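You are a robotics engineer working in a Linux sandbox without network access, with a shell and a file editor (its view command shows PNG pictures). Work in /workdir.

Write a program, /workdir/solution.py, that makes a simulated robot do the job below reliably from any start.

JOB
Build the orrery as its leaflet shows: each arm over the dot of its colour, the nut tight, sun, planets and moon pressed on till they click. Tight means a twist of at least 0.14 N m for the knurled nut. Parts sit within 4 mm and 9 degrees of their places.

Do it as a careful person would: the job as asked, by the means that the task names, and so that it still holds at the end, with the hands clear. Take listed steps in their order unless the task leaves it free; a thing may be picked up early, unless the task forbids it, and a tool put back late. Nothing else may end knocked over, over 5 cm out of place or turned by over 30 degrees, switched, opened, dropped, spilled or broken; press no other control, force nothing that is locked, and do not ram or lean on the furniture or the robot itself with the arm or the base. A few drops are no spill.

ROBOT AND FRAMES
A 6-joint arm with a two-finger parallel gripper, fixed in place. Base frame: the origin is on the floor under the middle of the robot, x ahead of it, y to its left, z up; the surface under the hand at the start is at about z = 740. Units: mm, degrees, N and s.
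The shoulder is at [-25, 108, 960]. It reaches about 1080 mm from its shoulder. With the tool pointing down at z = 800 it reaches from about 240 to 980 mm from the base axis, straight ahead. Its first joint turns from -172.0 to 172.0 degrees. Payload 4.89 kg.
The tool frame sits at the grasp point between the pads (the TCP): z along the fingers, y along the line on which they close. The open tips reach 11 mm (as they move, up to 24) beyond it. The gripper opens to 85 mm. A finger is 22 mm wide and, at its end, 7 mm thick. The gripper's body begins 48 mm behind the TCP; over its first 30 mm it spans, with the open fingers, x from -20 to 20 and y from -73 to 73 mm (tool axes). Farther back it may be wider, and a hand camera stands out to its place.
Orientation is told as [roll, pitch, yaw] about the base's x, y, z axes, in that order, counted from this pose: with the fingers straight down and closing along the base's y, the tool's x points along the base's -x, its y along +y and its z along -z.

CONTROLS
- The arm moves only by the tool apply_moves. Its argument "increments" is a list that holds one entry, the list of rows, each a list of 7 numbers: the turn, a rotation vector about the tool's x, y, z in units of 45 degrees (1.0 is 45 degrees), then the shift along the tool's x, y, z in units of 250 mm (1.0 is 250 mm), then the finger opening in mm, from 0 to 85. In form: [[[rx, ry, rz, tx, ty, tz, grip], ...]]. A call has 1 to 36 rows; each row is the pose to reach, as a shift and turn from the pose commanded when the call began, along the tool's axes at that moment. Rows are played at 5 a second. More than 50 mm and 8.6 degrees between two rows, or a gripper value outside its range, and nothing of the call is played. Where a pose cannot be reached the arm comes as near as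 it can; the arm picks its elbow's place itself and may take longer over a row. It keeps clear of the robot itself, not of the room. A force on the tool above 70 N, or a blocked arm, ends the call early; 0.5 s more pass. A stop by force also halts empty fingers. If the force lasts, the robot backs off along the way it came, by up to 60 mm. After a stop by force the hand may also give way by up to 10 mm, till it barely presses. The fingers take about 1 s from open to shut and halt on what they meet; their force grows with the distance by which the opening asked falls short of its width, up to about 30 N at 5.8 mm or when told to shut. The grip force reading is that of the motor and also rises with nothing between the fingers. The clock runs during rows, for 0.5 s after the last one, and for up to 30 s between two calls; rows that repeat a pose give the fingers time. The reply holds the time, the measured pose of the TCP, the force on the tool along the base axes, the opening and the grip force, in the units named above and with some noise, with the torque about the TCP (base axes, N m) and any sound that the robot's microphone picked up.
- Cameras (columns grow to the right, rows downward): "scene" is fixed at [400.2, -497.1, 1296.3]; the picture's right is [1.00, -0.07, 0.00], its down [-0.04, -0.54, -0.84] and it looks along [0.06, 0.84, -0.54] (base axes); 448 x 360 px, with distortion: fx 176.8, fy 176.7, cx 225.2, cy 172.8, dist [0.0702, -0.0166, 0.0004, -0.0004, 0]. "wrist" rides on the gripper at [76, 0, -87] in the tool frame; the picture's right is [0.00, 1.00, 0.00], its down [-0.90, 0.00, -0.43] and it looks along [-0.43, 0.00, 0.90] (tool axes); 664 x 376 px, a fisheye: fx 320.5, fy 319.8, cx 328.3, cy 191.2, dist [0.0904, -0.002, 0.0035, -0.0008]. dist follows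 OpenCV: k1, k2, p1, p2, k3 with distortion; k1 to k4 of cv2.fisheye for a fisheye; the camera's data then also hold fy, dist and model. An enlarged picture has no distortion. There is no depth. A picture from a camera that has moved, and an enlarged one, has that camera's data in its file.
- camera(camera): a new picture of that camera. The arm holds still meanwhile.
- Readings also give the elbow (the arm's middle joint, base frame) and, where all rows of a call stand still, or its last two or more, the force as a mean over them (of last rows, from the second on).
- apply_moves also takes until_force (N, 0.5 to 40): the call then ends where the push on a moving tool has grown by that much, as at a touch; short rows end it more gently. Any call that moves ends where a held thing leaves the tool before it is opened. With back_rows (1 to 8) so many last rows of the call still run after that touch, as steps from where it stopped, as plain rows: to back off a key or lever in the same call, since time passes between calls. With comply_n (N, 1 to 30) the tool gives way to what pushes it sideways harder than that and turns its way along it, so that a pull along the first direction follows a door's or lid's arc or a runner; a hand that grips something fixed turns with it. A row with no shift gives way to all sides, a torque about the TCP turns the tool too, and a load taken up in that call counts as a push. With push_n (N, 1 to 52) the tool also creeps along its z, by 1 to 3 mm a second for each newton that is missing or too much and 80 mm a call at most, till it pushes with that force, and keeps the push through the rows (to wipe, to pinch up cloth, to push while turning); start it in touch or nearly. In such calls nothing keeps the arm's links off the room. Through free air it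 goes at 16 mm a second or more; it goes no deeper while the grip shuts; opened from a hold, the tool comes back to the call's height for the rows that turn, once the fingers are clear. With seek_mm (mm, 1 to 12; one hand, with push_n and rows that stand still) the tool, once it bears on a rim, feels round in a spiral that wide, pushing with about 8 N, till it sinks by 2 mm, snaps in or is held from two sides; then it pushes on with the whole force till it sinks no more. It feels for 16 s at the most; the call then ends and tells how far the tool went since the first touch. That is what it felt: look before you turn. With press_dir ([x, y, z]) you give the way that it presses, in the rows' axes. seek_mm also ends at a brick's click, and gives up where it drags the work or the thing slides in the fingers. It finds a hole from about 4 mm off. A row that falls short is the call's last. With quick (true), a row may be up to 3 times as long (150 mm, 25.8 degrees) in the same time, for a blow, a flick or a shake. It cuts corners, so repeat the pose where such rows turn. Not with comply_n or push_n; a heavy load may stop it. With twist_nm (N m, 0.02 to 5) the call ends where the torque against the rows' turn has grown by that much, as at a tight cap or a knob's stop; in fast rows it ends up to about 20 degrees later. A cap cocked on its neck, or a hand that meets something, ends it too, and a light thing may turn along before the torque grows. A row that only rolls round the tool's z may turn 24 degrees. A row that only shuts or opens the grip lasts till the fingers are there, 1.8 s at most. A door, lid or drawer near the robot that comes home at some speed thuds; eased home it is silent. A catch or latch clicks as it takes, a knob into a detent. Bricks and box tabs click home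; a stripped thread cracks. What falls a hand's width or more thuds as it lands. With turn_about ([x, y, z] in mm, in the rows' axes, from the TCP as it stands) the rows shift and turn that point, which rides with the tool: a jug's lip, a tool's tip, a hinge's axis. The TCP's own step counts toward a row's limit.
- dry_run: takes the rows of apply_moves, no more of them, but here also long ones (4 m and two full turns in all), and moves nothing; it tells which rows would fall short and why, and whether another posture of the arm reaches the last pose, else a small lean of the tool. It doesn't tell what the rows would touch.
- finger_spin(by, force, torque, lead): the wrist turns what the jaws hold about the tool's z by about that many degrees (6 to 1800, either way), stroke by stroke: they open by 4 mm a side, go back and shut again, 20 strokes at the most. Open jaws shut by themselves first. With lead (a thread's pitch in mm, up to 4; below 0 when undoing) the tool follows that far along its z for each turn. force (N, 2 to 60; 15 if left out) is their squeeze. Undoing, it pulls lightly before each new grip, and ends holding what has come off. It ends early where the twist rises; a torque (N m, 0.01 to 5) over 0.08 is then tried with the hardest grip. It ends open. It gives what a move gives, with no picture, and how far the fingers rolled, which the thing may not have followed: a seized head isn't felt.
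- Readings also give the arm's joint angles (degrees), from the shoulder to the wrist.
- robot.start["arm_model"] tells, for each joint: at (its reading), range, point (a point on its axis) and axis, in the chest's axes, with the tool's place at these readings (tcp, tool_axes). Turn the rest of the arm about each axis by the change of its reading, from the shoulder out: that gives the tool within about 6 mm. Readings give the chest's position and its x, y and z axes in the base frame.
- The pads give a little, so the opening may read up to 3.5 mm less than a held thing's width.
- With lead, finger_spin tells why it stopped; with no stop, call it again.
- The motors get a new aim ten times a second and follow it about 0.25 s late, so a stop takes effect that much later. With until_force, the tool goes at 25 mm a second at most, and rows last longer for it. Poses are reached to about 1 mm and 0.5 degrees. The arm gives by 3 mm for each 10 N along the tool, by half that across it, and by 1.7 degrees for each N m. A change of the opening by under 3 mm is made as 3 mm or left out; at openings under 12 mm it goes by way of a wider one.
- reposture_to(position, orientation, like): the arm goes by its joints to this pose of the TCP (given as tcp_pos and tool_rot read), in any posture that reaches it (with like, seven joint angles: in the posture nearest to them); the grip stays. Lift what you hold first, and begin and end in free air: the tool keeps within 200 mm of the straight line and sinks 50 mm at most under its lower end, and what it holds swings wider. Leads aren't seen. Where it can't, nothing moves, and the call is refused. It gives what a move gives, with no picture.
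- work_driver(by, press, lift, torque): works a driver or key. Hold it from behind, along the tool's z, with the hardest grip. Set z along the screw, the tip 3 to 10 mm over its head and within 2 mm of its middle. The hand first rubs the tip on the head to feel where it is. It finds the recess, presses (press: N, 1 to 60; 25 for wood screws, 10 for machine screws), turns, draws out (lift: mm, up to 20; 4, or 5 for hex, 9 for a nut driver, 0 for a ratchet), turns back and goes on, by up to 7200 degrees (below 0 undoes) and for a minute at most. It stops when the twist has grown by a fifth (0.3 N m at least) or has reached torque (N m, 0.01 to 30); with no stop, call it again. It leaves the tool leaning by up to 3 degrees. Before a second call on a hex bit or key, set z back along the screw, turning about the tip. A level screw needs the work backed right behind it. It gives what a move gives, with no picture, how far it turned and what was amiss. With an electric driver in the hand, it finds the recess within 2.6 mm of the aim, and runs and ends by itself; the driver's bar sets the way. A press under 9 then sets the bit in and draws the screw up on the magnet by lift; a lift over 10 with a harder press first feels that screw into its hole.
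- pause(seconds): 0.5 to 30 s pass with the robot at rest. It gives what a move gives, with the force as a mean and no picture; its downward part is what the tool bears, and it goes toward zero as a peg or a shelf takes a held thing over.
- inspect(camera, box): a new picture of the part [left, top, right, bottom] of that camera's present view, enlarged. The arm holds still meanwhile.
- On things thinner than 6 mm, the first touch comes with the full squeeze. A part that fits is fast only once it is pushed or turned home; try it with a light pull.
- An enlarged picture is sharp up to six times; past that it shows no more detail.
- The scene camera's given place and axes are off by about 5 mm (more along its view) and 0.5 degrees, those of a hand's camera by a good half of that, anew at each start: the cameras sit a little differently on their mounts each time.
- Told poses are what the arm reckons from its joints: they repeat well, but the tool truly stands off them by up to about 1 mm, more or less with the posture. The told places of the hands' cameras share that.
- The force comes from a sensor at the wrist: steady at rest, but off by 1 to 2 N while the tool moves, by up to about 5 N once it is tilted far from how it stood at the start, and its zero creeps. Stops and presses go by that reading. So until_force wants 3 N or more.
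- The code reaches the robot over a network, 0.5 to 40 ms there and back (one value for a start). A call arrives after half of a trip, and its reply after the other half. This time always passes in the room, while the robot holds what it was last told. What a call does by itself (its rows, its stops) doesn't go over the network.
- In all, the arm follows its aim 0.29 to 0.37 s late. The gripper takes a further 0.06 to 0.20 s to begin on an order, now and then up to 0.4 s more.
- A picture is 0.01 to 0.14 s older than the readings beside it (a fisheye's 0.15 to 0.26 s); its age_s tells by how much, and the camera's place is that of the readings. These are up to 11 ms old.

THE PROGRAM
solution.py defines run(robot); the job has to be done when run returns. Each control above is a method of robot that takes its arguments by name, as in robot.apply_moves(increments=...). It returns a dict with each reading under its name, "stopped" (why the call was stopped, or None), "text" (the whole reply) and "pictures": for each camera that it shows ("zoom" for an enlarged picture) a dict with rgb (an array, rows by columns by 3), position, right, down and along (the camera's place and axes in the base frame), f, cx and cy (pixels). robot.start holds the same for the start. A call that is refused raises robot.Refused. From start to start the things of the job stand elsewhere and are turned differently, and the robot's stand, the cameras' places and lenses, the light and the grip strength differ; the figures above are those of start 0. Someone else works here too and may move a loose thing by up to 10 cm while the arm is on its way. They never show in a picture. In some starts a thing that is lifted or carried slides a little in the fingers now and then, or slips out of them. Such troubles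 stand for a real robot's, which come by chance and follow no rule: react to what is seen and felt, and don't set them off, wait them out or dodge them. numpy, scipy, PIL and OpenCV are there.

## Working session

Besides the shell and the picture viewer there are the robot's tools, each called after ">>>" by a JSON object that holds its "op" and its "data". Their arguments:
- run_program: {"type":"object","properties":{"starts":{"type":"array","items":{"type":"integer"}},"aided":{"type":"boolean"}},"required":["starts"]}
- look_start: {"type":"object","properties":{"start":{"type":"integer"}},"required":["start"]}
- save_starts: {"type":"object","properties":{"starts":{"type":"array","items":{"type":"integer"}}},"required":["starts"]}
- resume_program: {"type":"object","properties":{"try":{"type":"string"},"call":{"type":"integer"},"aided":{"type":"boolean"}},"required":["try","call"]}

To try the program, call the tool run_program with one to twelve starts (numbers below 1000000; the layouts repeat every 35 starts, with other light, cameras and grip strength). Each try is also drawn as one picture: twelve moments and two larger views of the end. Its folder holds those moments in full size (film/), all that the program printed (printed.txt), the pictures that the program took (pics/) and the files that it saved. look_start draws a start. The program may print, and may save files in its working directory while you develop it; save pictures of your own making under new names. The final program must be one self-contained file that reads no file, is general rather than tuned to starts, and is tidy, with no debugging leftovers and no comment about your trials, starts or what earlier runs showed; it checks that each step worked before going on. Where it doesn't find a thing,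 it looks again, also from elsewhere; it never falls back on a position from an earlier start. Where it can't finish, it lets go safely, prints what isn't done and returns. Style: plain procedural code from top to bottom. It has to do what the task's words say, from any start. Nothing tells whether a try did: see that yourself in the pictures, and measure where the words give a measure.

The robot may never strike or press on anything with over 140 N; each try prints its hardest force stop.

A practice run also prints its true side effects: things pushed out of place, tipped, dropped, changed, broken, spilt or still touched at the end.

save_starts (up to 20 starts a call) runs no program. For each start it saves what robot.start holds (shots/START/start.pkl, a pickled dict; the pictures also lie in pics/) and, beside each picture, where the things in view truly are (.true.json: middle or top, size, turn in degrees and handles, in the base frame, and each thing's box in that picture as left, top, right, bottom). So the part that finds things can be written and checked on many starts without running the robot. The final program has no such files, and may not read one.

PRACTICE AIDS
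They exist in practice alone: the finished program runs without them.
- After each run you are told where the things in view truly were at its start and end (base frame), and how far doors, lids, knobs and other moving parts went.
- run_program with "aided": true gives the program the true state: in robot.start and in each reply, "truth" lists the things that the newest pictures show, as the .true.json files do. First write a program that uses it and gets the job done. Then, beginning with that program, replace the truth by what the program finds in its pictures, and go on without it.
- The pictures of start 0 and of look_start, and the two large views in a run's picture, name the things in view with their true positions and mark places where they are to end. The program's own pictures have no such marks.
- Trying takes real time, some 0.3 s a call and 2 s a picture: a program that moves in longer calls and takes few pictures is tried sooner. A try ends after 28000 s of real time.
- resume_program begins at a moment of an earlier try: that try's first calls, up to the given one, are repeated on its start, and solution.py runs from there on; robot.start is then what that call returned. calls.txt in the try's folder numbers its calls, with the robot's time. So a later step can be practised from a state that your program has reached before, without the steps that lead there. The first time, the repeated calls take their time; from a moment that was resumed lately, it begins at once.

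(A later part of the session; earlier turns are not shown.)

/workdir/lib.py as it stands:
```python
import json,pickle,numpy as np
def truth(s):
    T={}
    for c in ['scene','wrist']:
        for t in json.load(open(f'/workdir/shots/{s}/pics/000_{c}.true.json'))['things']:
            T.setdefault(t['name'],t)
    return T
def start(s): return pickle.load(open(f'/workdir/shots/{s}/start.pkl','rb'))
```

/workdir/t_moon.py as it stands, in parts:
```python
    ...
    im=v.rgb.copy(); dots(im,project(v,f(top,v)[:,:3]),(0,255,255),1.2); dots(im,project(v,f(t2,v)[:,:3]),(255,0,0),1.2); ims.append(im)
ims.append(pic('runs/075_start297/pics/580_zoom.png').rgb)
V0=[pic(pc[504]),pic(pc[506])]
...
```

```bash
cd /workdir && sed -n 1700,2030p solution.py
```

```text
        return [ring_grasp(part, at, bearing(axes[:, 0]) + side, lean)
                for side in (90, -90) for lean in (0, 12, -12, 24, -24)]
    if part.kind == "sphere":
        return [ball_grasp(part, at, axes, yaw, lean) for yaw in range(0, 360, 15) for lean in (0, 18, -18, -32, -42)]
    return [ring_grasp(part, at, yaw, lean) for yaw in range(0, 360, 15) for lean in (0, 18, -18, -32)]


def all_grasps(part, at, axes):
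    """The grasps that are good for moving a part to another place. Those askew of an arm's bar reach farther out."""
    grasps = []
    if part.kind != "sphere" and is_lying(part, axes):
        return grasps
    if part.kind == "arm":
        for askew in (-28, -20, -12, -5, 5, 12, 20, 28):
            for side, lean in ((90, 35), (90, -35), (-90, 35), (-90, -35)):
                grasps.append(ring_grasp(part, at, bearing(axes[:, 0]) + side + askew, lean))
                grasps[-1].cost += 4 + abs(askew) / 2
    if part.kind == "sphere" and not is_lying(part, axes):
        grasps = [ball_grasp(part, at, axes, yaw, lean, inset, deepest) for yaw in range(0, 360, 15)
                  for lean in (0, 18, -18, -32, 35) for inset, deepest in ((4, 8), (18, 8), (4, 2.5), (11, 2.5))]
        for grasp in grasps:
            grasp.cost += 1.0
    if part.kind != "sphere" or not 20 < tilt_of(axes) < 160:
        return grasps + firm_grasps(part, at, axes)
    ways = ((0, 11), (0, 5), (0, 17), (15, 11), (-15, 11), (30, 11), (-30, 11), (45, 11), (-42, 11))
    return [loose_grasp(part, at, axes, bearing(axes[:, 2]) + off, lean, inset)
            for off in range(0, 360, 15) for lean, inset in ways]


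def leaning_grasps(part, at, axes):
    """Grasps of a lying sphere from which the hand can turn it upright, or on its side if it is upside down."""
    grasps, tilt = [], 75.0 if tilt_of(axes) > 120 else 0.0
    for yaw in range(0, 360, 30) if tilt_of(axes) > 168 else [bearing(axes[:, 2])]:
        for final in (38, 30, 45):
            lean = tilt_of(axes) - tilt - final
            grasps.append(ball_grasp(part, at, axes, yaw, lean))
            grasps[-1].cost += abs(final - 38) / 20 - abs(lean) / 40
            grasps[-1].tilt = tilt
    return grasps


def handles(part, at, axes):
    """Where a ring can be pinched: the line or spot between the pads, the width there and the way of closing."""
    drums = [(0, 0, 6 if part.kind == "gear" else 12, part.width)]
    if part.kind == "arm":
        drums += [(x, part.collar - 3, part.collar, 2 * COLLAR_RADIUS) for x in part.posts]
        drums += [(x, z, z + 6, 2 * POST_RADIUS)
                  for x in part.posts for z in np.linspace(13, part.collar - 16, 3) if z > 12]
        for x in np.linspace(28, part.reach - 25, 3):
            core = at + np.linspace([x - 5, 0, 2], [x + 5, 0, 2], 7) @ axes.T
            for i, width in ((1, 8.0), (2, BAR_HEIGHT)):
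                yield from ((core, width, sign * axes[:, i]) for sign in (1, -1))
    for x, low, high, width in drums:
        core = at + np.linspace([x, 0, low], [x, 0, high], 7) @ axes.T
        yield from ((core, width, closing) for closing in heading(np.arange(0, 360, 15)) @ axes.T)
        if high - low > 10:
            yield from ((core[[3]], high - low, closing) for closing in (axes[:, 2], -axes[:, 2]))


def pinches(points, core, width, R, up):
    """Places for the tool, with a cost, where its pads close on core and its fingers clear the rest of points.

    The fingers also clear the table, both now and once the part is turned so that up points upwards.
    """
    boxes, reach = np.array(hand_boxes(width + 1.5) + hand_boxes(width + 12)), tip_reach(width)
    corners = np.array([[x, y * (width / 2 + 9), 0] for x in (11, -11) for y in (1, -1)]) @ R.T
    for aside in (0, 3, -3, 6, -6, 8.5, -8.5, 11, -11):
        end = core.mean(0) + R[:, 0] * aside
        room = min((((end + corners) @ normal).min() - floor - 1.1) / -(R[:, 2] @ normal)
                   for normal, floor in ((UP, TABLE), (up, (points @ up).min())))
        for deep in (deep for deep in (min(room, 8), 5.5, 3.3, 1) if 0.9 < deep <= room):
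            p = end + R[:, 2] * (deep - reach)
            x, _, z = ((core - p) @ R).T
            cover = np.mean((np.abs(x) < 9.2) & (z < reach - 1.8))
            if cover > 0.4:
                local = (points - p) @ R
                local[:, 1] = np.abs(local[:, 1])
                inside = (local[:, None] > boxes[:, 0] - [1, 0, 0]) & (local[:, None] < boxes[:, 1] + 1)
                if not inside.all(-1).any():
                    yield 2 * (1 - cover) + abs(aside) / 12 + (8 - deep) / 5, p
                    break


def righting_grasps(part, at, axes):
    """Grasps of a fallen ring, each with the least tilt at which the hand can leave it on the table.

    From a small tilt it falls flat by itself; else it is laid on its side for the next grasp.
    """
    points, grasps = cloud(part, at, axes), []
    tilts = (0, 12, 24, 95) if part.kind == "arm" else (0, 15, 30, 45, 90)
    for core, width, closing in handles(part, at, axes):
        near = points[length(points - core.mean(0)) < 75]
        for lean in (0, 15, -15, 30, -30, 45, -45) if abs(closing[2]) < 0.45 else ():
            ahead = turn(closing, lean) @ unit(closing * closing[2] - UP)
            R = np.c_[np.cross(closing, ahead), closing, ahead]
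            for tilt in tilts:
                up = UP @ tilted(part, axes, R, tilt) @ axes.T
                places = list(pinches(np.vstack([near, points[(points @ up).argmin()]]), core, width, R, up)
                              if -ahead @ up > 0.67 and abs(closing @ up) < 0.4 else ())
                if places:
                    cost, p = min(places, key=lambda place: place[0])
                    cost += tilt / 10 + abs(lean) / 40 + 3 * abs(closing[2]) + 1.0 * (width < 13)
                    grasps.append(Record(p=p, R=R, width=width, least=width, tilt=tilt, cost=cost, leeway=2.5))
                    break
    return grasps


def best_grasp(part, grasps, maps, more_cost=None):
    """The grasp that is freest of other things, or None if none is within reach."""
    rated = []
    for grasp in grasps:
        if within_reach(grasp.p, grasp.R):
            grasp.cost += 5 * sum(length(p - grasp.p) < 15 and angle_between(R[:, 0], grasp.R[:, 0]) < 25
                                  for p, R in part.failed)
            costs = {}
            for spare, fee in ((11, 0.0), (6, 1.2)):
                hand = hand_shape(round(grasp.width), round(grasp.width + spare))
                costs[spare] = crowding(maps, grasp.p, grasp.R, hand) + fee
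            spare = min(costs, key=costs.get)
            grasp.opening, grasp.cost = max(grasp.width + spare, 15), grasp.cost + costs[spare]
            rated.append(grasp)
    best = None
    for grasp in sorted(rated, key=lambda one: one.cost):
        if best is None or grasp.cost < best.cost:
            grasp.cost += more_cost(grasp) if more_cost else 0.0
            best = grasp if best is None or grasp.cost < best.cost else best
    return best if best and best.cost < np.inf else None


def side_grasp(part):
    """A grasp of a part under the orrery's arms, with the entry beside them from which the leaning hand slides in.

    On the last of its way the hand may nudge an arm, which gives by its play.
    """
    whole, below = obstacles(part), obstacles(part, overhang=False)
    mounted = [cloud(other, *mounted_pose(other)) for other in state.parts.values() if other.mounted]
    overhang, below.links = KDTree(np.vstack(mounted)), whole.links

    def way_cost(grasp):
        hand = hand_shape(round(grasp.width), round(grasp.opening))
        laden = np.vstack([hand, (cloud(part, part.at, part.axes)[::3] - grasp.p) @ grasp.R])
        way = grasp.p + np.outer(np.arange(0, 85, 6), unit(at_height(-grasp.R[:, 2], 0)) + UP / 10)
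        least, worst = np.inf, 0.0
        for i, p in enumerate(way):
            gap = min(overhang.query(way[max(i, 2)] + hand @ grasp.R.T, distance_upper_bound=20)[0].min(), 20)
            worst = max(worst, crowding(below, p, grasp.R, hand, 0.0) + (20 - gap) / 2)
            if gap < 3.5 or worst > least:
                break
            cost = worst + crowding(whole, p, grasp.R, laden)
            if cost < least:
                least, grasp.entry = cost, p
        return least

    grasps = [grasp for grasp in all_grasps(part, part.at, part.axes) if grasp.R[2, 2] > -0.97]
    if part.kind == "sphere":
        grasps += [loose_grasp(part, part.at, part.axes, yaw, lean, 11)
                   for yaw in range(0, 360, 10) for lean in (53, 60)]
    return best_grasp(part, grasps, below, way_cost)


def close_on(part, grasp):
    set_grip(0)
    if not max(grasp.least - 4.5, 1.0) < state.width < grasp.width + 3.0:
        set_grip(grasp.opening)
        raise Trouble(f"the fingers did not close on the {part.name}")
    part.failed.pop()
    state.held, state.hold = part, (state.R.T @ (part.at - state.p), state.R.T @ part.axes)


def draw_out(part, grasp):
    """Takes a part in a side grasp. Whatever happens, the hand comes back out the way it went in."""
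    approach(grasp.entry, grasp.R)
    try:
        move(grasp.p, step=4, until_force=4)
        if length(state.p - grasp.p) > grasp.leeway:
            raise Trouble("the hand met something on its way in")
        close_on(part, grasp)
        move(grasp.entry, step=4)
    except Trouble:
        move(grasp.entry, step=4)
        raise


def take(part, grasp):
    part.failed.append((grasp.p, grasp.R))
    state.grip = grasp.opening
    if hasattr(grasp, "entry"):
        draw_out(part, grasp)
    else:
        approach(grasp.p, grasp.R, grasp.leeway)
        close_on(part, grasp)
    move(state.p + UP * 20, step=7)


def let_go():
    part = state.held
    part.at, part.axes = held_pose()
    state.held = None
    set_grip(state.width + 12)


def plan_setting_down(part, tilt, next_cost):
    """A free spot and a turn in which to set the held part down, so that it is easy to take next."""
    maps, axes, best = obstacles(part), tilted(part, held_pose()[1], state.R, tilt), Record(cost=np.inf)
    body = np.vstack([hand_shape(round(state.width), round(state.width + 12)), cloud(part, *state.hold)[::3]])
    roll, room = posture(*state.aim).joints[5], 42 if part.kind == "sphere" else 55
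    for i, spot in enumerate(free_spots(part, room) or free_spots(part, room - 10) or free_spots(part, room - 18)):
        for yaw in range(0, 360, 20):
            turned = turn(UP, yaw) @ axes
            at = on_table(part, spot, turned)
            p, R = pose_for(state.hold, at, turned)
            if within_reach(p, R):
                cost = 0.06 * i + abs(posture(p, R).joints[5] - roll) / 500 + crowding(maps, p + UP * 2, R, body)
                if cost < best.cost:
                    cost += next_cost(at, turned) if next_cost else 0.0
                    best = Record(cost=cost, at=at, axes=turned) if cost < best.cost else best
        if best.cost < 0.06 * i + 0.8:
            break
    if best.cost == np.inf:
        raise Trouble(f"there is no room to set the {part.name} down")
    return best


def set_down(tilt, next_cost=None):
    """Sets the held part on a free spot of the table, with this tilt, and lets go of it."""
    part = state.held
    plan = plan_setting_down(part, tilt, next_cost)
    state.table[cells(plan.at)] = False
    approach(*pose_for(state.hold, plan.at + UP * 22, plan.axes))
    if part.kind == "sphere" and not tilt:
        see_held()
    axes = held_pose()[1]
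    p, R = pose_for(state.hold, plan.at, swing(axes[:, 2], plan.axes[:, 2]) @ axes)
    if not reachable(p, R) or crowding(obstacles(part), p + UP * 2, R, hand_shape(round(state.width)), 0) > 3:
        p, R = pose_for(state.hold, on_table(part, plan.at, axes), axes)
    move(p + UP * 14, R)
    if move(p - UP * 16, R, step=2, until_force=3):
        raise Trouble("the table was not felt under the part")
    if state.p[2] > p[2] + (10 if tilt else 6):
        raise Trouble("something stands where the part was to be set down")
    let_go()


# ---------------------------------------------------------------- getting a part ready

BLOCKED = 90.0      # A grasp that costs more would run into something.


def before(part):
    """The names of the parts that are mounted before this one."""
    names = list(state.parts)
    return names[:names.index(part.name)]


def plan_mounting(part, hold, maps):
    """The axes in which a part, held so, is best mounted, with the cost of that."""
    at, axes = mounted_pose(part)
    at = at + UP * GEAR_DROP * (part.kind == "gear")
    body, best = hand_shape(round(part.width), round(part.width + 10)), Record(cost=np.inf)
    for yaw in range(0, 360, {"arm": 360, "gear": 60}.get(part.kind, 20)):
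        p, R = pose_for(hold, at, turn(UP, yaw) @ axes)
        roll = posture(p, R).joints[5]
        free_to_turn = part.kind == "arm" or abs(roll) < 120
        if free_to_turn and reachable(p, R, 15) and reachable(at_height(p, TABLE + 215), R, 6):
            cost = crowding(maps, p, R, body, 0.15) + abs(roll) / 1000
            best = Record(cost=cost, axes=turn(UP, yaw) @ axes) if cost < best.cost else best
    return best


def mounting_grasp(part, at, axes, maps):
    """The best grasp in which a part can be both taken and mounted."""
    def mounting_cost(grasp):
        return plan_mounting(part, (grasp.R.T @ (at - grasp.p), grasp.R.T @ axes), maps).cost

    grasps = [grasp for grasp in firm_grasps(part, at, axes) if part.kind != "nut" or grasp.R[2, 2] < -0.999]
    return best_grasp(part, grasps, maps, mounting_cost)


def next_grasp(part, at, axes, maps):
    """The grasp that brings a part on: to stand it up if it lies, else to mount it."""
    if is_lying(part, axes):
        return best_grasp(part, (leaning_grasps if part.kind == "sphere" else righting_grasps)(part, at, axes), maps[0])
    return mounting_grasp(part, at, axes, maps[1])


def cost_of(grasp):
    return grasp.cost if grasp else 1000.0


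def make_ready(part, dearest=np.inf):
    """Stands a part up and moves it into the clear as needed. Gives the grasp in which to mount it."""
    def next_cost(at, axes):
        return cost_of(next_grasp(part, at, axes, maps))

    for moves in range(6):
        locate(part)
        maps = obstacles(part), obstacles(part, before(part))
        grasp, lying = next_grasp(part, part.at, part.axes, maps), is_lying(part, part.axes)
        easy = best_grasp(part, all_grasps(part, part.at, part.axes), maps[0]) if cost_of(grasp) > 4.5 else None
        if min(cost_of(grasp), cost_of(easy)) > 10 and state.parts["purple arm"].mounted:
            easy = min(easy, side_grasp(part), key=cost_of)
        if min(cost_of(grasp), cost_of(easy)) > dearest:
            raise Trouble("it is hemmed in, so others go first")
        if cost_of(easy) + 2.5 < cost_of(grasp) and cost_of(easy) < BLOCKED and moves < 3:
            take(part, easy)
            set_down(tilt_of(part.axes) if lying else 0.0, next_cost if lying or part.kind != "sphere" else None)
        elif cost_of(grasp) > BLOCKED:
            break
        elif lying:
            take(part, grasp)
            set_down(grasp.tilt, next_cost if grasp.tilt > 60 else None)
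        else:
            return grasp
    raise Trouble(f"there is no way to take the {part.name} for mounting")


def make_room(part):
    """Moves a part away now if the parts mounted before it will leave no room to take it."""
    if part.at is None or cost_of(mounting_grasp(part, part.at, part.axes, obstacles(part, before(part)))) > 4.5:
        make_ready(part)


# ---------------------------------------------------------------- mounting

GEAR_DROP, THREAD_PITCH, THREAD_START = 40.0, 1.0, TABLE + 129
TIPPING_MOMENT = 2100.0     # N mm about the base's rim that a press stays under.
ARM_PLAY = 4.5              # How far an arm can turn either way on the column.
PIN_GIVE = 0.3              # How far a pin on an arm leans out at the first touch.
ARM_SAG, ARM_STIFFNESS = 1.5, 790.0     # A pressed arm tips this far, and one degree more for so many N mm.
```

```bash
cd /workdir && sed -n 2030,2371p solution.py
```

```text
def mounted_axes(part):
    """The axes in which the held part is to go on the orrery."""
    plan = plan_mounting(part, state.hold, obstacles(part))
    if plan.cost > 30:
        raise Trouble(f"there is no room to mount the {part.name} as it is held")
    return plan.axes


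def line_up_ring(part):
    """Brings the held ring over the column. Gives the tool's pose for any height of the ring's underside."""
    for _ in range(3):
        axes, yaw = mounted_axes(part), state.base[2]
        approach(*pose_for(state.hold, at_height(state.base, THREAD_TOP + 14), axes))
        if base_in_place():
            see_held()
            axes = turn(UP, state.base[2] - yaw) @ axes
            return lambda z: pose_for(state.hold, at_height(state.base, z), axes)
        find_base_again()
    raise Trouble("the base is not to be seen under the hand")


def sink(push, enough, rows=6):
    """Pushes the held part down till it is lower than enough or sinks no more. Gives its height."""
    for _ in range(12):
        start = held_pose()[0][2]
        stand(rows, push_n=push, comply_n=2, press_dir=-UP)
        if not enough < held_pose()[0][2] < start - 0.6:
            break
    return held_pose()[0][2]


def mount_ring(part):
    """Slides the gear or an arm down the hexagonal column."""
    take(part, make_ready(part))
    pose_at = line_up_ring(part)
    move(*pose_at(THREAD_TOP + 8))
    if not move(*pose_at(HEX_TOP + 3), step=5, until_force=6):
        raise Trouble(f"the {part.name} did not go over the thread")
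    goal = part.seat + GEAR_DROP * (part.kind == "gear")
    p, R = pose_at(HEX_TOP + 2)
    for shift in 1.2 * heading(np.array([0, 180, 90, 270, 0])):
        if sink(7, HEX_TOP - 6, 5) < HEX_TOP - 3:
            break
        move(p + shift, R, step=3)
    else:
        raise Trouble(f"the {part.name} did not go on the column")
    if part.kind == "gear":
        move(at_height(state.p, state.p[2] + goal - held_pose()[0][2]), step=4, comply_n=2)
    elif sink(8, goal + 1, int(np.clip((held_pose()[0][2] - goal) / 3 + 6, 6, 34))) > goal + 1.5:
        sink(15, goal + 1)
    if held_pose()[0][2] > goal + 4:
        raise Trouble(f"the {part.name} stuck on the column")
    if held_pose()[0][2] < goal - 5 and part.kind == "arm":
        below = state.parts[before(part)[-1]]
        below.at, below.mounted, below.fell = None, False, True
        raise Trouble(f"the {below.name} is not under it")
    let_go()
    part.mounted, (part.at, part.axes) = True, mounted_pose(part)


def mount_nut(part):
    """Sets the nut on the thread and turns it till it is tight."""
    take(part, make_ready(part))
    pose_at = line_up_ring(part)
    move(*pose_at(THREAD_TOP + 4))
    if sink(5, THREAD_START + 1, 12) > THREAD_TOP - 4:
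        stand(10, push_n=8, seek_mm=3)
        if sink(5, THREAD_START + 1, 12) > THREAD_TOP - 4:
            raise Trouble("the nut did not go on the thread")
    let_go()
    p, R = pose_at(THREAD_START)
    for turns in range(2, 18, 2):
        move(*pose_at(max(THREAD_START + 2 - turns, part.seat + 2)))
        spin(720, torque=0.22)
        if state.reply["stopped"]:
            break
    tight = "torque" in (state.reply["stopped"] or "")
    top, quality = measure_pin(state.parts["sun"], R)
    if not tight or (turns < 6 and (quality < 0.5 or top[2] > THREAD_TOP + 1.5)):
        take_nut_off(part, p, R)
        raise Trouble("the nut did not come tight on the arms")
    part.mounted, (part.at, part.axes) = True, mounted_pose(part)


def spin(degrees, **options):
    take_readings(state.robot.finger_spin(by=degrees, force=20, lead=np.sign(degrees) * THREAD_PITCH, **options))
    state.grip = state.width


def take_nut_off(part, p, R):
    """Unscrews the nut, with the hand about this pose, till it is held."""
    approach(p, R)
    for _ in range(6):
        spin(-720)
        if abs(state.width - part.width + 1) < 3:
            state.held, state.grip = part, 0.0
            move(state.p + UP * 25, step=5)
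            return
        set_grip(part.width + 10)
        move(p, R)


def pin_outline(part, top, eye):
    if part.name == "sun":
        return placed(top_outline(state.parts["nut"]), top - UP * (THREAD_TOP - state.parts["nut"].seat), np.eye(3))
    collar = circle(top - UP * PIN_LENGTH, COLLAR_RADIUS)
    return np.vstack([collar, rod_sides(top - UP * 1.5, top - UP * 6, 2.0, eye, 6), circle(top, 1.35, count=12)])


def measure_pin(part, R):
    """The top of a sphere's pin, seen from either side of this orientation of the tool, and how well it is seen."""
    top, views = pin_place(part), []
    for side in (45, -45):
        go_to_see(top, 190, bearing(R[:, 1]) - 90 + side, min(np.degrees(np.arcsin(R[2, 0])), 0), 6)
        views.append(close_view(top - UP * 6, 28))
    fits = []
    for askew in (0, -ARM_PLAY, ARM_PLAY):
        fits.append(fit_anywhere(views, lambda x, view: pin_outline(part, x, view.eye), pin_place(part, askew),
                                 np.arange(-6, 7.0), 8))
        if fits[-1][1] > 0.9:
            break
    return max(fits, key=lambda fit: fit[1])


def find_pin(part, R):
    top, quality = measure_pin(part, R)
    if quality < 0.5:
        find_base_again()
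        raise Trouble(f"the pin for the {part.name} is not where it should be")
    return top


def check_pin(part, top, view):
    """The top of a pin, shifted level to where a later picture shows it, if it does."""
    shift, _ = best_shift([view], lambda _: pin_outline(part, top, view.eye), 4)
    seen, quality = fit_outline([view], lambda x, _: pin_outline(part, x, view.eye), top + shift, (1.0, 0.6, 0.35),
                                np.array([3, 3, 0.05]))
    return seen if quality > 0.75 else top


def rock(part):
    """Pushes the held sphere down while swaying and twisting it about its sleeve's mouth."""
    (p, R), pivot = state.aim, held_pose()[0] - UP * (part.stem - 3)
    sways = [turn(heading(720 * share), 3.0 * np.sin(np.pi * share)) @ turn(UP, 10 * np.sin(2 * np.pi * share))
             for share in np.linspace(0, 1, 25)[1:]]
    play([(pivot + sway @ (p - pivot), sway @ R) for sway in sways], push_n=6, press_dir=-UP)


def work_onto_pin(part, top):
    """Slides the held sphere down its pin and eases off the springy arm.

    The pin sags under the push, so a sleeve that seems only just down may be jammed: it is lifted and set on again.
    """
    def depth():
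        return top[2] - (held_pose()[0][2] - part.stem)

    p, R = state.aim
    for enough in PIN_LENGTH + np.array([1, 0.5, 0, -0.5, -1.5]):
        if depth() > 1.5:
            move(at_height(p, state.p[2] + depth() - 1.5), R, step=3)
        sink(5, top[2] + part.stem - 3)
        if depth() < 1.5:
            stand(10, push_n=8, seek_mm=2, press_dir=-UP)
        if depth() < 1.5 or depth() > PIN_LENGTH + 9:
            raise Trouble(f"the {part.name} did not go on its pin")
        if "snap" not in state.heard:
            rock(part)
        if "snap" not in state.heard:
            stand(8, push_n=2, press_dir=-UP)
        if "snap" in state.heard or depth() > enough:
            return
    raise Trouble(f"the {part.name} did not slide down its pin")


def lean_with_post(part, out, push):
    """Pushes on a sphere while tipping it about its sleeve's mouth as far as its post leans under that push."""
    post = turn(np.cross(UP, out), ARM_SAG + push * length(out) / ARM_STIFFNESS) @ UP
    mouth = state.p + state.R[:, 2] * (tip_reach(0) + part.radius + part.stem)
    leans = [swing(-state.R[:, 2], axis) for axis in np.linspace(-state.R[:, 2], post, 5)[1:]]
    play([(mouth + lean @ (state.p - mouth), lean @ state.R) for lean in leans], push_n=push)


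def press_home(part):
    """Presses on the ball with the shut fingertips, ever harder and swaying a little, till it clicks."""
    R = state.R if state.R[2, 2] < -0.99 else swing(state.R[:, 2], -UP) @ state.R
    p = part.at + UP * part.radius - R[:, 2] * tip_reach(0)
    move(at_height(state.p, p[2] + 16))
    move(p + UP * 16, R)
    set_grip(0)
    if move(p - UP * 10, R, step=3, until_force=4):
        part.at, part.fell = at_height(part.at, TABLE), True
        raise Trouble(f"the {part.name} is not on its pin")
    out = at_height(pin_place(part), 0) - at_height(state.base, 0)
    sways = [unit(out) * shift for shift in (0.7, 1.5, 2.2, 2.2, 1.1, 0, -0.8, -0.8, 0)]
    sways += [turn(UP, 720 * share) @ unit(out) * 2.5 * np.sin(np.pi * share) for share in np.linspace(0, 1, 19)[1:]]
    for push in (push for push in (14, 20, 25, 31, 38, 46) if push * (length(out) - BASE_RADIUS) < TIPPING_MOMENT):
        lean_with_post(part, out, push)
        stand(6, push_n=push, comply_n=2)
        if "snap" not in state.heard and push >= 20:
            play([(state.p + sway, state.R) for sway in sways], push_n=push)
        if "snap" in state.heard:
            break
    move(at_height(state.p, p[2] + 30), step=4)


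def mount_sphere(part):
    """Puts a sphere on its pin and presses it on till it clicks."""
    take(part, make_ready(part))
    R = pose_for(state.hold, part.at, mounted_axes(part))[1]
    top = find_pin(part, R)
    approach(*pose_for(state.hold, top + UP * (part.stem + 15), R @ state.hold[1]))
    hold = state.hold
    top = check_pin(part, top, see_held())
    if tilt_of(held_pose()[1]) > 4:
        # Edges behind the sleeve can mislead, so it is seen again against another background.
        state.hold = hold
        move(state.p + UP * 40)
        see_held()
    if tilt_of(held_pose()[1]) > 10:
        raise Trouble(f"the {part.name} has turned in the fingers")
    axes = swing(held_pose()[1][:, 2], UP) @ held_pose()[1]
    outwards = unit(at_height(pin_place(part), 0) - at_height(state.base, 0))
    move(*pose_for(state.hold, top + outwards * PIN_GIVE + UP * (part.stem + 3), axes), step=14)
    state.heard = ""
    work_onto_pin(part, top)
    let_go()
    if "snap" not in state.heard:
        press_home(part)
    if "snap" not in state.heard:
        raise Trouble(f"the {part.name} did not click")
    part.mounted, (part.at, part.axes) = True, mounted_pose(part)


# ---------------------------------------------------------------- taking up the arms' play

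def centre_arm(planet):
    """Turns an arm to the middle of its dot by closing the fingers round its planet, just short of a grip."""
    at, axes = mounted_pose(planet)
    out = bearing(at - at_height(state.base, 0))
    grasps = [ball_grasp(planet, at, axes, out + side, lean) for side in (0, 180) for lean in (0, 18, -18, -32)]
    grasp = best_grasp(planet, grasps, obstacles(planet))
    if cost_of(grasp) > 10:
        raise Trouble("there is no room to centre its arm")
    state.grip = planet.width + 28
    approach(grasp.p, grasp.R)
    set_grip(planet.width + 1)
    gap = state.width - planet.width
    set_grip(planet.width + 14)
    move(state.p + UP * 50)
    if gap > 3.5:
        raise Trouble("its arm did not turn to the middle of the dot")


def level_arms(planet):
    """Levels the stack of arms, which tips towards the long ones, by a touch on this planet on the other side."""
    at = mounted_pose(planet)[0]
    p, R = at + UP * (planet.radius + tip_reach(0)), tool_frame(pan_of(at))
    state.grip = 0.0
    approach(p + UP * 16, R)
    felt = not move(p - UP * 12, R, step=3, until_force=6)
    move(p + UP * 40, step=6)
    if not felt:
        raise Trouble("it was not felt on its pin")


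# ---------------------------------------------------------------- the job

def begin(robot):
    state.robot, state.mount, state.held, state.heard = robot, np.zeros(6), None, ""
    state.flight, state.barred, state.clutter = [], [], None
    take_readings(robot.start)
    state.grip = min(85.0, state.width)
    state.arm, state.lens = read_arm_model(robot.start), read_camera(robot.start)
    state.parts, state.surveys, state.random = make_parts(), 0, np.random.default_rng(0)
    # A fit raises ValueError when its pictures hold nothing to fit to.
    state.mishaps = (Trouble, robot.Refused, ValueError)


def free_hand():
    """After a mishap: sets down what is held, and opens the fingers."""
    for _ in range(4):
        try:
            if state.held:
                set_down(tilt_of(state.held.axes) if is_lying(state.held, state.held.axes) else 0.0)
        except state.mishaps as trouble:
            print(f"Setting down: {trouble}.")
    if state.held:
        let_go()
    if state.grip < 20:
        move(state.p + UP * 15)
        set_grip(25)


def attempt(step, part, tries):
    """Does a step with a part, again if it goes wrong. Tells whether it is done."""
    for _ in range(tries):
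        try:
            step(part)
            return True
        except state.mishaps as trouble:
            print(f"{part.name.capitalize()}: {trouble}.")
            free_hand()
    return False


def build():
    find_base()
    survey()
    spheres = [part for part in state.parts.values() if part.kind == "sphere"]
    rings = [part for part in state.parts.values() if part.kind != "sphere"]
    awkward = [part for part in reversed(spheres) if not attempt(lambda one: make_ready(one, 10), part, 1)]
    for part in awkward:
        attempt(make_ready, part, 3)
    cleared_for = np.full(3, np.inf)
    while not rings[-1].mounted:
        part, *later = (ring for ring in rings if not ring.mounted)
        if length(state.base - cleared_for) > 10:
            cleared_for = state.base
            for other in later + spheres:
                attempt(make_room, other, 3)
        part.tries += 1
        if not attempt(mount_nut if part.kind == "nut" else mount_ring, part, 1) and part.tries > 6:
            return
    for part in spheres:
        attempt(mount_sphere, part, 7)
    for planet in (state.parts[f"{colour} planet"] for colour in ARMS):
        if planet.mounted:
            attempt(centre_arm, planet, 2)
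    if state.parts["red planet"].mounted:
        attempt(level_arms, state.parts["red planet"], 2)


def run(robot):
    begin(robot)
    for stage in (build, rise_to_survey):
        try:
            stage()
        except state.mishaps as trouble:
            print(f"Stopped: {trouble}.")
    missing = [name for name, part in state.parts.items() if not part.mounted]
    print("Not mounted: " + ", ".join(missing) + "." if missing else "The orrery is built.")
```

```bash
cd /workdir && ls runs/079_start327/ && ls runs/079_start327/pics/*.png | sed 's/.*\///; s/_zoom.png//' | awk '$1>440' | tr '\n' ' '; cat > /tmp/mont.py <<'E'
import sys,glob,json
from PIL import Image,ImageDraw
d=sys.argv[1]; a,b=int(sys.argv[2]),int(sys.argv[3])
fs=[f for f in sorted(glob.glob(d+'/pics/*.png')) if a<=int(f.split('/')[-1].split('_')[0])<=b]
n=len(fs); c=6; w,h=260,200
M=Image.new('RGB',(c*w,((n+c-1)//c)*h))
for i,f in enumerate(fs):
    im=Image.open(f).convert('RGB'); im.thumbnail((w,h)); ImageDraw.Draw(im).text((2,2),f.split('/')[-1][:3],fill='yellow'); M.paste(im,((i%c)*w,(i//c)*h))
M.save('/tmp/m.png')
E
python3 /tmp/mont.py runs/079_start327 540 660; cat mkstate.py; cat m_common.py; cat m_moon2.py
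```

```text
calls.txt
film
film.png
pics
printed.txt
solution.py
445 447 454 455 463 465 471 472 480 483 490 491 504 506 508 510 516 518 520 522 524 526 528 530 542 544 551 556 558 565 567 569 571 585 587 594 596 598 612 614 620 622 624 639 642 644 646 648 650 652 654 658 660 667 670 677 679 683 685 689 691 699 701 707 709 711 727 729 736 738 740 742 759 761 767 769 771 788 790 796 798 800 816 819 825 827 829 import sys
from dev import *
def calib(run):
    begin(Stub(int(run.split('start')[1])))
    PC=pic_calls(run)
    V=[pic(f) for c,f in PC[:8] if 'zoom' in f][:5]
    w=pic(PC[0][1]); place=spot_dial(w,on_level(w,w.centre,DIAL),480)
    state.wood=wood_of(w,place); places=[]
    for v in V:
        place,q=fit_dial(v,np.r_[place[:3],0.0],12); places.append(place)
    place,mount,err=fit_mount(V,places)
    state.base,state.mount,state.dots=place,mount,read_dots(V,place)
    return dict(base=place.tolist(),mount=mount.tolist(),wood=state.wood.tolist(),dots={k:float(v) for k,v in state.dots.items()},err=float(err))
if __name__=='__main__': print(calib(sys.argv[1]))
S259={'base': [644.0904324159804, 356.5734613734664, 14.653430041407596], 'mount': [-0.35442781252044386, -1.4596150679805049, 4.539582661333133, 0.034063821896723294, 0.1847951874698728, -0.3527363560601035], 'wood': [0.29958927631378174, -0.25064077973365784, 4.773641586303711], 'dots': {'blue': 0.0, 'purple': 60.0, 'green': 120.0, 'red': 180.0, 'black': 240.0, 'orange': 300.0}, 'err': 0.11167868460427975}
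def truth():
    out={}
    for r in (state.robot.camera(camera='scene'),):
        T=r.get('truth',[]); T=T['things'] if isinstance(T,dict) and 'things' in T else T
        for t in T: out[t['name']]=t
    return out
def tell(tag):
    T=truth(); b=T['orrery base']
    print('TELL',tag,'base',b['centre'],b['yaw'],'nut',[T.get('knurled nut',{}).get(k) for k in ('foot_top_z','yaw','tilt')],'gear',[T.get('gear wheel',{}).get(k) for k in ('foot_top_z','tilt')])
    print('   arms',' '.join('%s %d/%d/%d'%(c,wrapped(T[c+' arm']['yaw']-state.base[2]-state.dots[c]).round(),T[c+' arm']['tilt'],T[c+' arm']['centre'][2]) for c in ARMS if c+' arm' in T))
    s=''
    for p in state.parts.values():
        t=T.get({'moon':'white moon','sun':'yellow sun'}.get(p.name,p.name))
        if p.kind=='sphere' and p.mounted and t:
            d=np.array(t['centre'])-(pin_place(p)+UP*(p.radius+4.7-PIN_LENGTH)); s+='%s %s=%.1f '%(p.name.split()[0],d,length(d))
    print('   ',s)
def resume(robot,S):
    robot=Spy(robot); robot.start=dict(robot.start,pictures=robot.r.camera(camera='wrist')['pictures'])
    begin(robot)
    state.base,state.mount,state.wood,state.dots=np.array(S['base']),np.array(S['mount']),np.array(S['wood'],np.float32),S['dots']
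    for p in state.parts.values():
        if p.kind!='sphere': p.mounted,(p.at,p.axes)=True,mounted_pose(p)
def nut_pose():
    nut=state.parts['nut']
    return ring_grasp(nut,nut.at+UP*2,pan_of(nut.at),0)
def retighten(torque):
    g=nut_pose(); state.grip=38.; approach(g.p,g.R); spin(720,torque=torque)
    print('SPIN',torque,state.reply['stopped'],state.reply['text'][-330:].replace('\n',' '))
S274={'base': [685.8779941469935, 239.97007705420376, 14.985753273356764], 'mount': [3.5940535925566977, -2.1629890844463424, 2.3298884062952525, -0.1068939455747218, -0.23576738730006436, -0.2236818858454417], 'wood': [0.24420151114463806, -0.24502526223659515, 4.71103048324585], 'dots': {'blue': 0.0, 'purple': 60.0, 'green': 120.0, 'red': 180.0, 'black': 240.0, 'orange': 300.0}, 'err': 0.10370853315650444}
def tell2(tag,name='orange planet',arm='orange arm'):
    T=truth()
    print('T',tag,[(T[n]['centre'],T[n]['tilt'],T[n]['yaw']) for n in (name,arm,'orrery base') if n in T])
def at_pin(robot,S,name):
    resume(robot,S); part=state.parts[name]
    part.at=state.p-UP*(tip_reach(part.width)-min(0.8*part.radius,8)); part.axes=np.eye(3); state.heard=''
    return part
S297={'base': [782.1980864500216, 202.49826461282544, 9.361055497135434], 'mount': [0.49346334216603294, -1.1132868273377565, 1.3395641517034678, 0.39652452815706185, 0.258171956505574, -0.04175148839600435], 'wood': [0.24177441000938416, -0.24074751138687134, 4.8026885986328125], 'dots': {'blue': 0.0, 'purple': 60.0, 'green': 120.0, 'red': 180.0, 'black': 240.0, 'orange': 300.0}, 'err': 0.12157955574029856}
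def run(robot):
    r=robot.apply_moves(increments=[[[0,0,0,0,0,0,23.9]]*2])
    robot.start.update({k:v for k,v in r.items() if k!='pictures'})
    resume(robot,S297); P=state.parts; part=P['moon']; t=lambda s: tell2(s,'white moon','purple arm')
    for n in ('black planet','green planet'): P[n].mounted,(P[n].at,P[n].axes)=True,mounted_pose(P[n])
    move(state.p+UP*40); t('dropped'); survey(); checkpoint()
    part.at,part.fell=at_height(pin_place(part),TABLE),True
    for i in range(3):
        ok=attempt(mount_sphere,part,1); t('after')
        if ok: break
```

View /tmp/m.png

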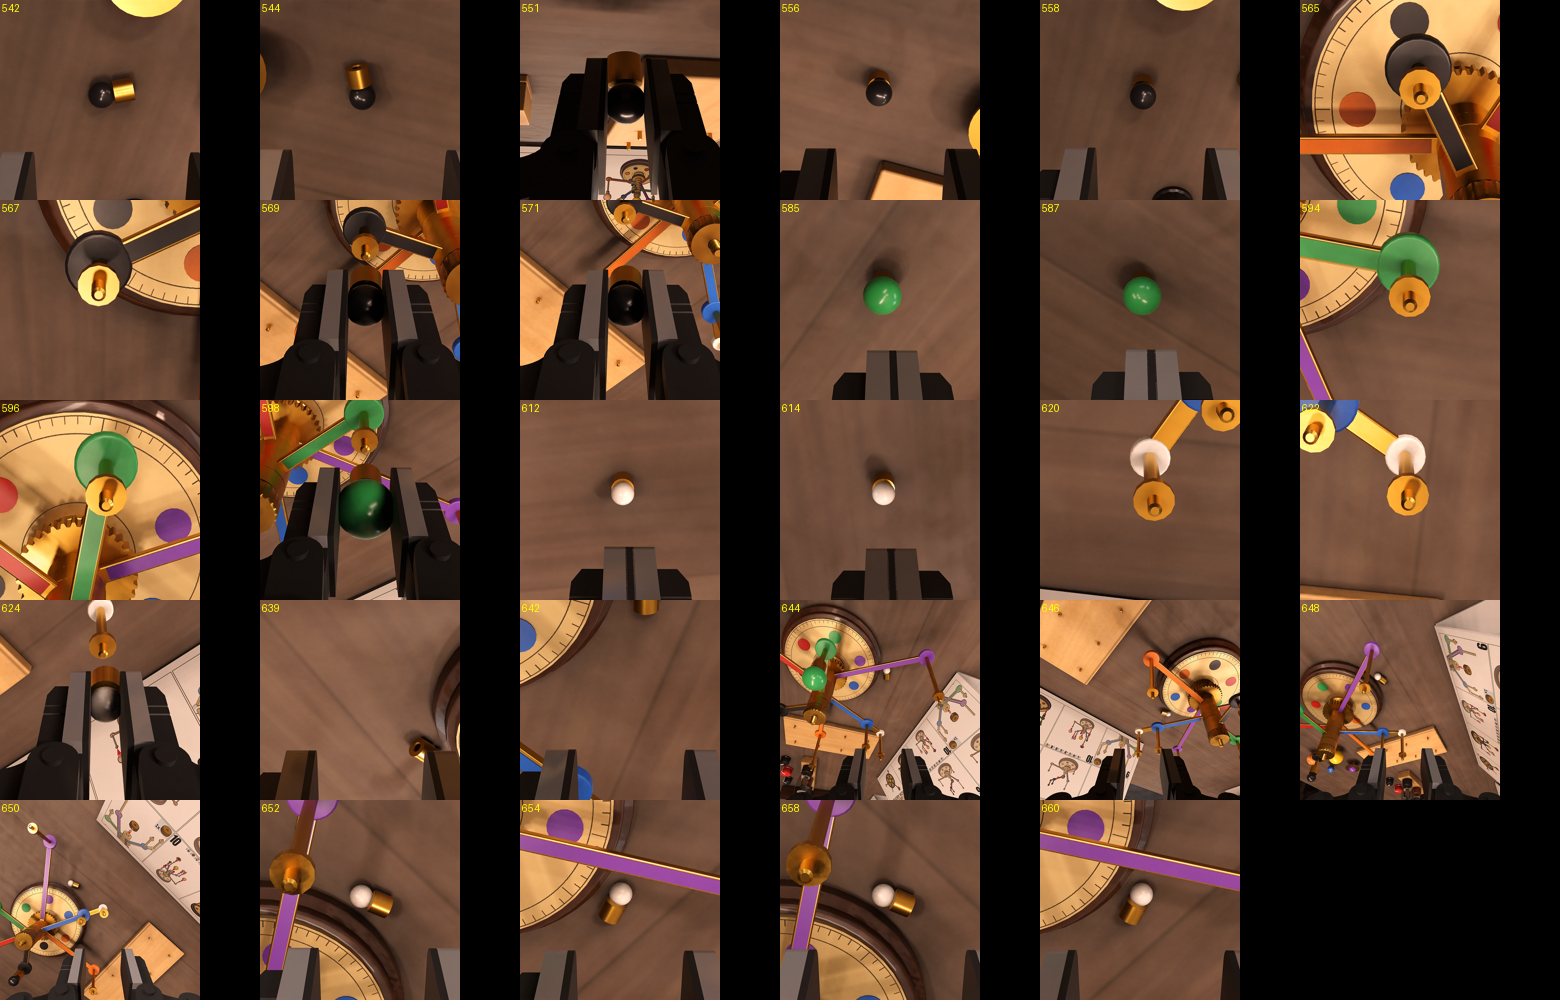

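```bash
cd /workdir && python3 build.py >/dev/null; python3 mkstate.py runs/079_start327; cat dev.py | head -80; cat build.py; sed -n 545,570p runs/079_start327/calls.txt
```

```text
{'base': [722.9126404360475, 205.24801202346077, 14.991435457658332], 'mount': [-3.7720298450265184, 0.970973078038304, 1.4035915484767343, 0.07702593791869838, 0.46793167774004496, -0.3818725903471621], 'wood': [0.3130651116371155, -0.26434460282325745, 4.798524856567383], 'dots': {'blue': 0.0, 'purple': 60.0, 'green': 120.0, 'red': 180.0, 'black': 240.0, 'orange': 300.0}, 'err': 0.14443295010690477}
import glob,pickle,numpy as np,cv2,sys,time
np.set_printoptions(precision=2,suppress=True,linewidth=200)
from lib import *
for f in sorted(glob.glob('/workdir/src/[a-y]_*.py')): exec(compile(open(f).read(),f,'exec'))
def note(*a): pass
class Stub:
    Refused=KeyError
    def __init__(s,n): s.start=start(n%35)
def load(path):
    n=int(path.split('start')[1].split('/')[0].split('_')[0]); begin(Stub(n))
    T,L=pickle.load(open(path+'/log.pkl','rb')); V={}
    for e in L:
        state.p,state.R,state.width=e['p'],e['R'],e['width']
        v=as_view(dict(e['told'],rgb=cv2.imdecode(e['png'],1))); V.setdefault(e['tag'],[]).append(v)
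    return T,V
def sheet(ims,cols,out='/tmp/m.png',sc=1.0):
    ims=[cv2.resize(np.ascontiguousarray(i if i.ndim==3 else np.dstack([i]*3)).astype(np.uint8),None,fx=sc,fy=sc,interpolation=cv2.INTER_AREA) for i in ims]
    h=max(i.shape[0] for i in ims);w=max(i.shape[1] for i in ims)
    ims=[cv2.copyMakeBorder(i,0,h-i.shape[0],0,w-i.shape[1],0) for i in ims]
    while len(ims)%cols: ims.append(ims[0]*0)
    cv2.imwrite(out,np.vstack([np.hstack(ims[i:i+cols]) for i in range(0,len(ims),cols)])[:,:,::-1])
def dots(im,uv,col=(0,255,255),r=1):
    for u in np.reshape(uv,(-1,2)):
        if np.all(np.abs(u)<5000): cv2.circle(im,(int(round(u[0]*16)),int(round(u[1]*16))),int(r*16),col,-1,cv2.LINE_AA,4)
    return im
TN={'gear':'gear wheel','nut':'knurled nut','sun':'yellow sun','moon':'white moon'}
def true_pose(T,part):
    t=T.get(TN.get(part.name,part.name))
    if t is None: return None
    c=np.array(t['centre'],float)
    if part.kind=='sphere':
        a=heading(t['yaw']+90)*np.sin(np.radians(t['tilt']))-UP*np.cos(np.radians(t['tilt']))
        return c-a*4.7,swing(UP,-a) if t['tilt']>0 else np.eye(3)
    if part.kind=='arm': c=c-heading(t['yaw'])*(t['size'][0]/2-13)
    return at_height(c,t['foot_top_z'][0]),turn(UP,t['yaw'])
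def wood_of(v,b):
    uv=project(v,np.vstack([circle(at_height(b,TABLE),r)[:,:3] for r in (110,140,170,200)]))
    return np.median(sample(log_colours(v),uv)[shown(v,uv)],0)
import json
def pic(path):
    d=json.load(open(path[:-4]+'.json')); d['rgb']=cv2.imread(path)[:,:,::-1].copy()
    for k in ('position','right','down','along'): d[k]=np.array(d[k],float)
    v=as_view(d); v.fingers=np.zeros(d['rgb'].shape[:2],np.uint8); return v
import re
def restore(run,last=False):
    n=int(run.split('start')[1]); begin(Stub(n))
    ck=sorted(glob.glob(run+'/ck*.pkl'),key=lambda f:int(re.findall(r'ck(\d+)',f)[0]))[-1 if last else 0]
    vars(state).update(pickle.load(open(ck,'rb'))); fresh=make_parts()
    for k,p in state.parts.items(): fresh[k].at,fresh[k].axes,fresh[k].mounted=p.at,p.axes,p.mounted
    state.parts=fresh; return n
def pic_calls(run):
    fs=sorted([f for f in glob.glob(run+'/pics/*.png') if '/000_' not in f],key=lambda f:int(f.split('/')[-1].split('_')[0]))
    cs=[int(l.split()[0]) for l in open(run+'/calls.txt') if l.split() and l.split()[-1] in ('inspect','camera')]
    return list(zip(cs,fs))
def views_before(run,call,k=2):
    return [pic(f) for c,f in pic_calls(run) if c<=call][-k:] if 0 else [pic(f) for f in [f for c,f in pic_calls(run) if c<=call][-k:]]
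def poses_of(run):
    P={}
    with open(run+'/poses.pkl','rb') as f:
        while True:
            try: e=pickle.load(f); P[e[0]]=e
            except EOFError: return P
def views_at(run,call,k=2,zoom=True):
    P=poses_of(run); V=[]
    for c,f in [(c,f) for c,f in pic_calls(run) if c<=call and (not zoom or 'zoom' in f)][-k:]:
        _,state.p,state.R,state.width=P[c][:4]
        v=pic(f); del v.fingers; V.append(v)
    return V
"""build.py [final|main.py]: src/[a-y]_*.py (+ devlog) + main.py -> solution.py"""
import sys,glob
final=sys.argv[1:]==['final']
s=''.join(open(f).read() for f in sorted(glob.glob('src/[a-y]_*.py')))
if not final: s+=open('devlog.py').read()
s+=open(sys.argv[1] if sys.argv[1:] and not final else 'main.py').read()
if final: s=''.join(l for l in s.splitlines(True) if not l.rstrip().endswith('#dbg'))
open('solution.py','w').write(s)
545 1479.8 s apply_moves
546 1482.0 s apply_moves
547 1483.3 s apply_moves
548 1484.6 s apply_moves
549 1485.8 s apply_moves
550 1487.3 s apply_moves
551 1489.4 s apply_moves
552 1490.9 s apply_moves
553 1492.8 s apply_moves
554 1495.6 s apply_moves
555 1498.4 s apply_moves
556 1498.5 s inspect
557 1502.0 s apply_moves
558 1502.0 s inspect
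559 1506.1 s apply_moves
560 1511.0 s apply_moves
561 1512.7 s apply_moves
562 1514.3 s apply_moves
563 1518.5 s apply_moves
564 1518.5 s inspect
565 1522.0 s apply_moves
566 1522.0 s inspect
567 1525.0 s apply_moves
568 1525.0 s inspect
569 1527.0 s apply_moves
570 1528.8 s apply_moves
```

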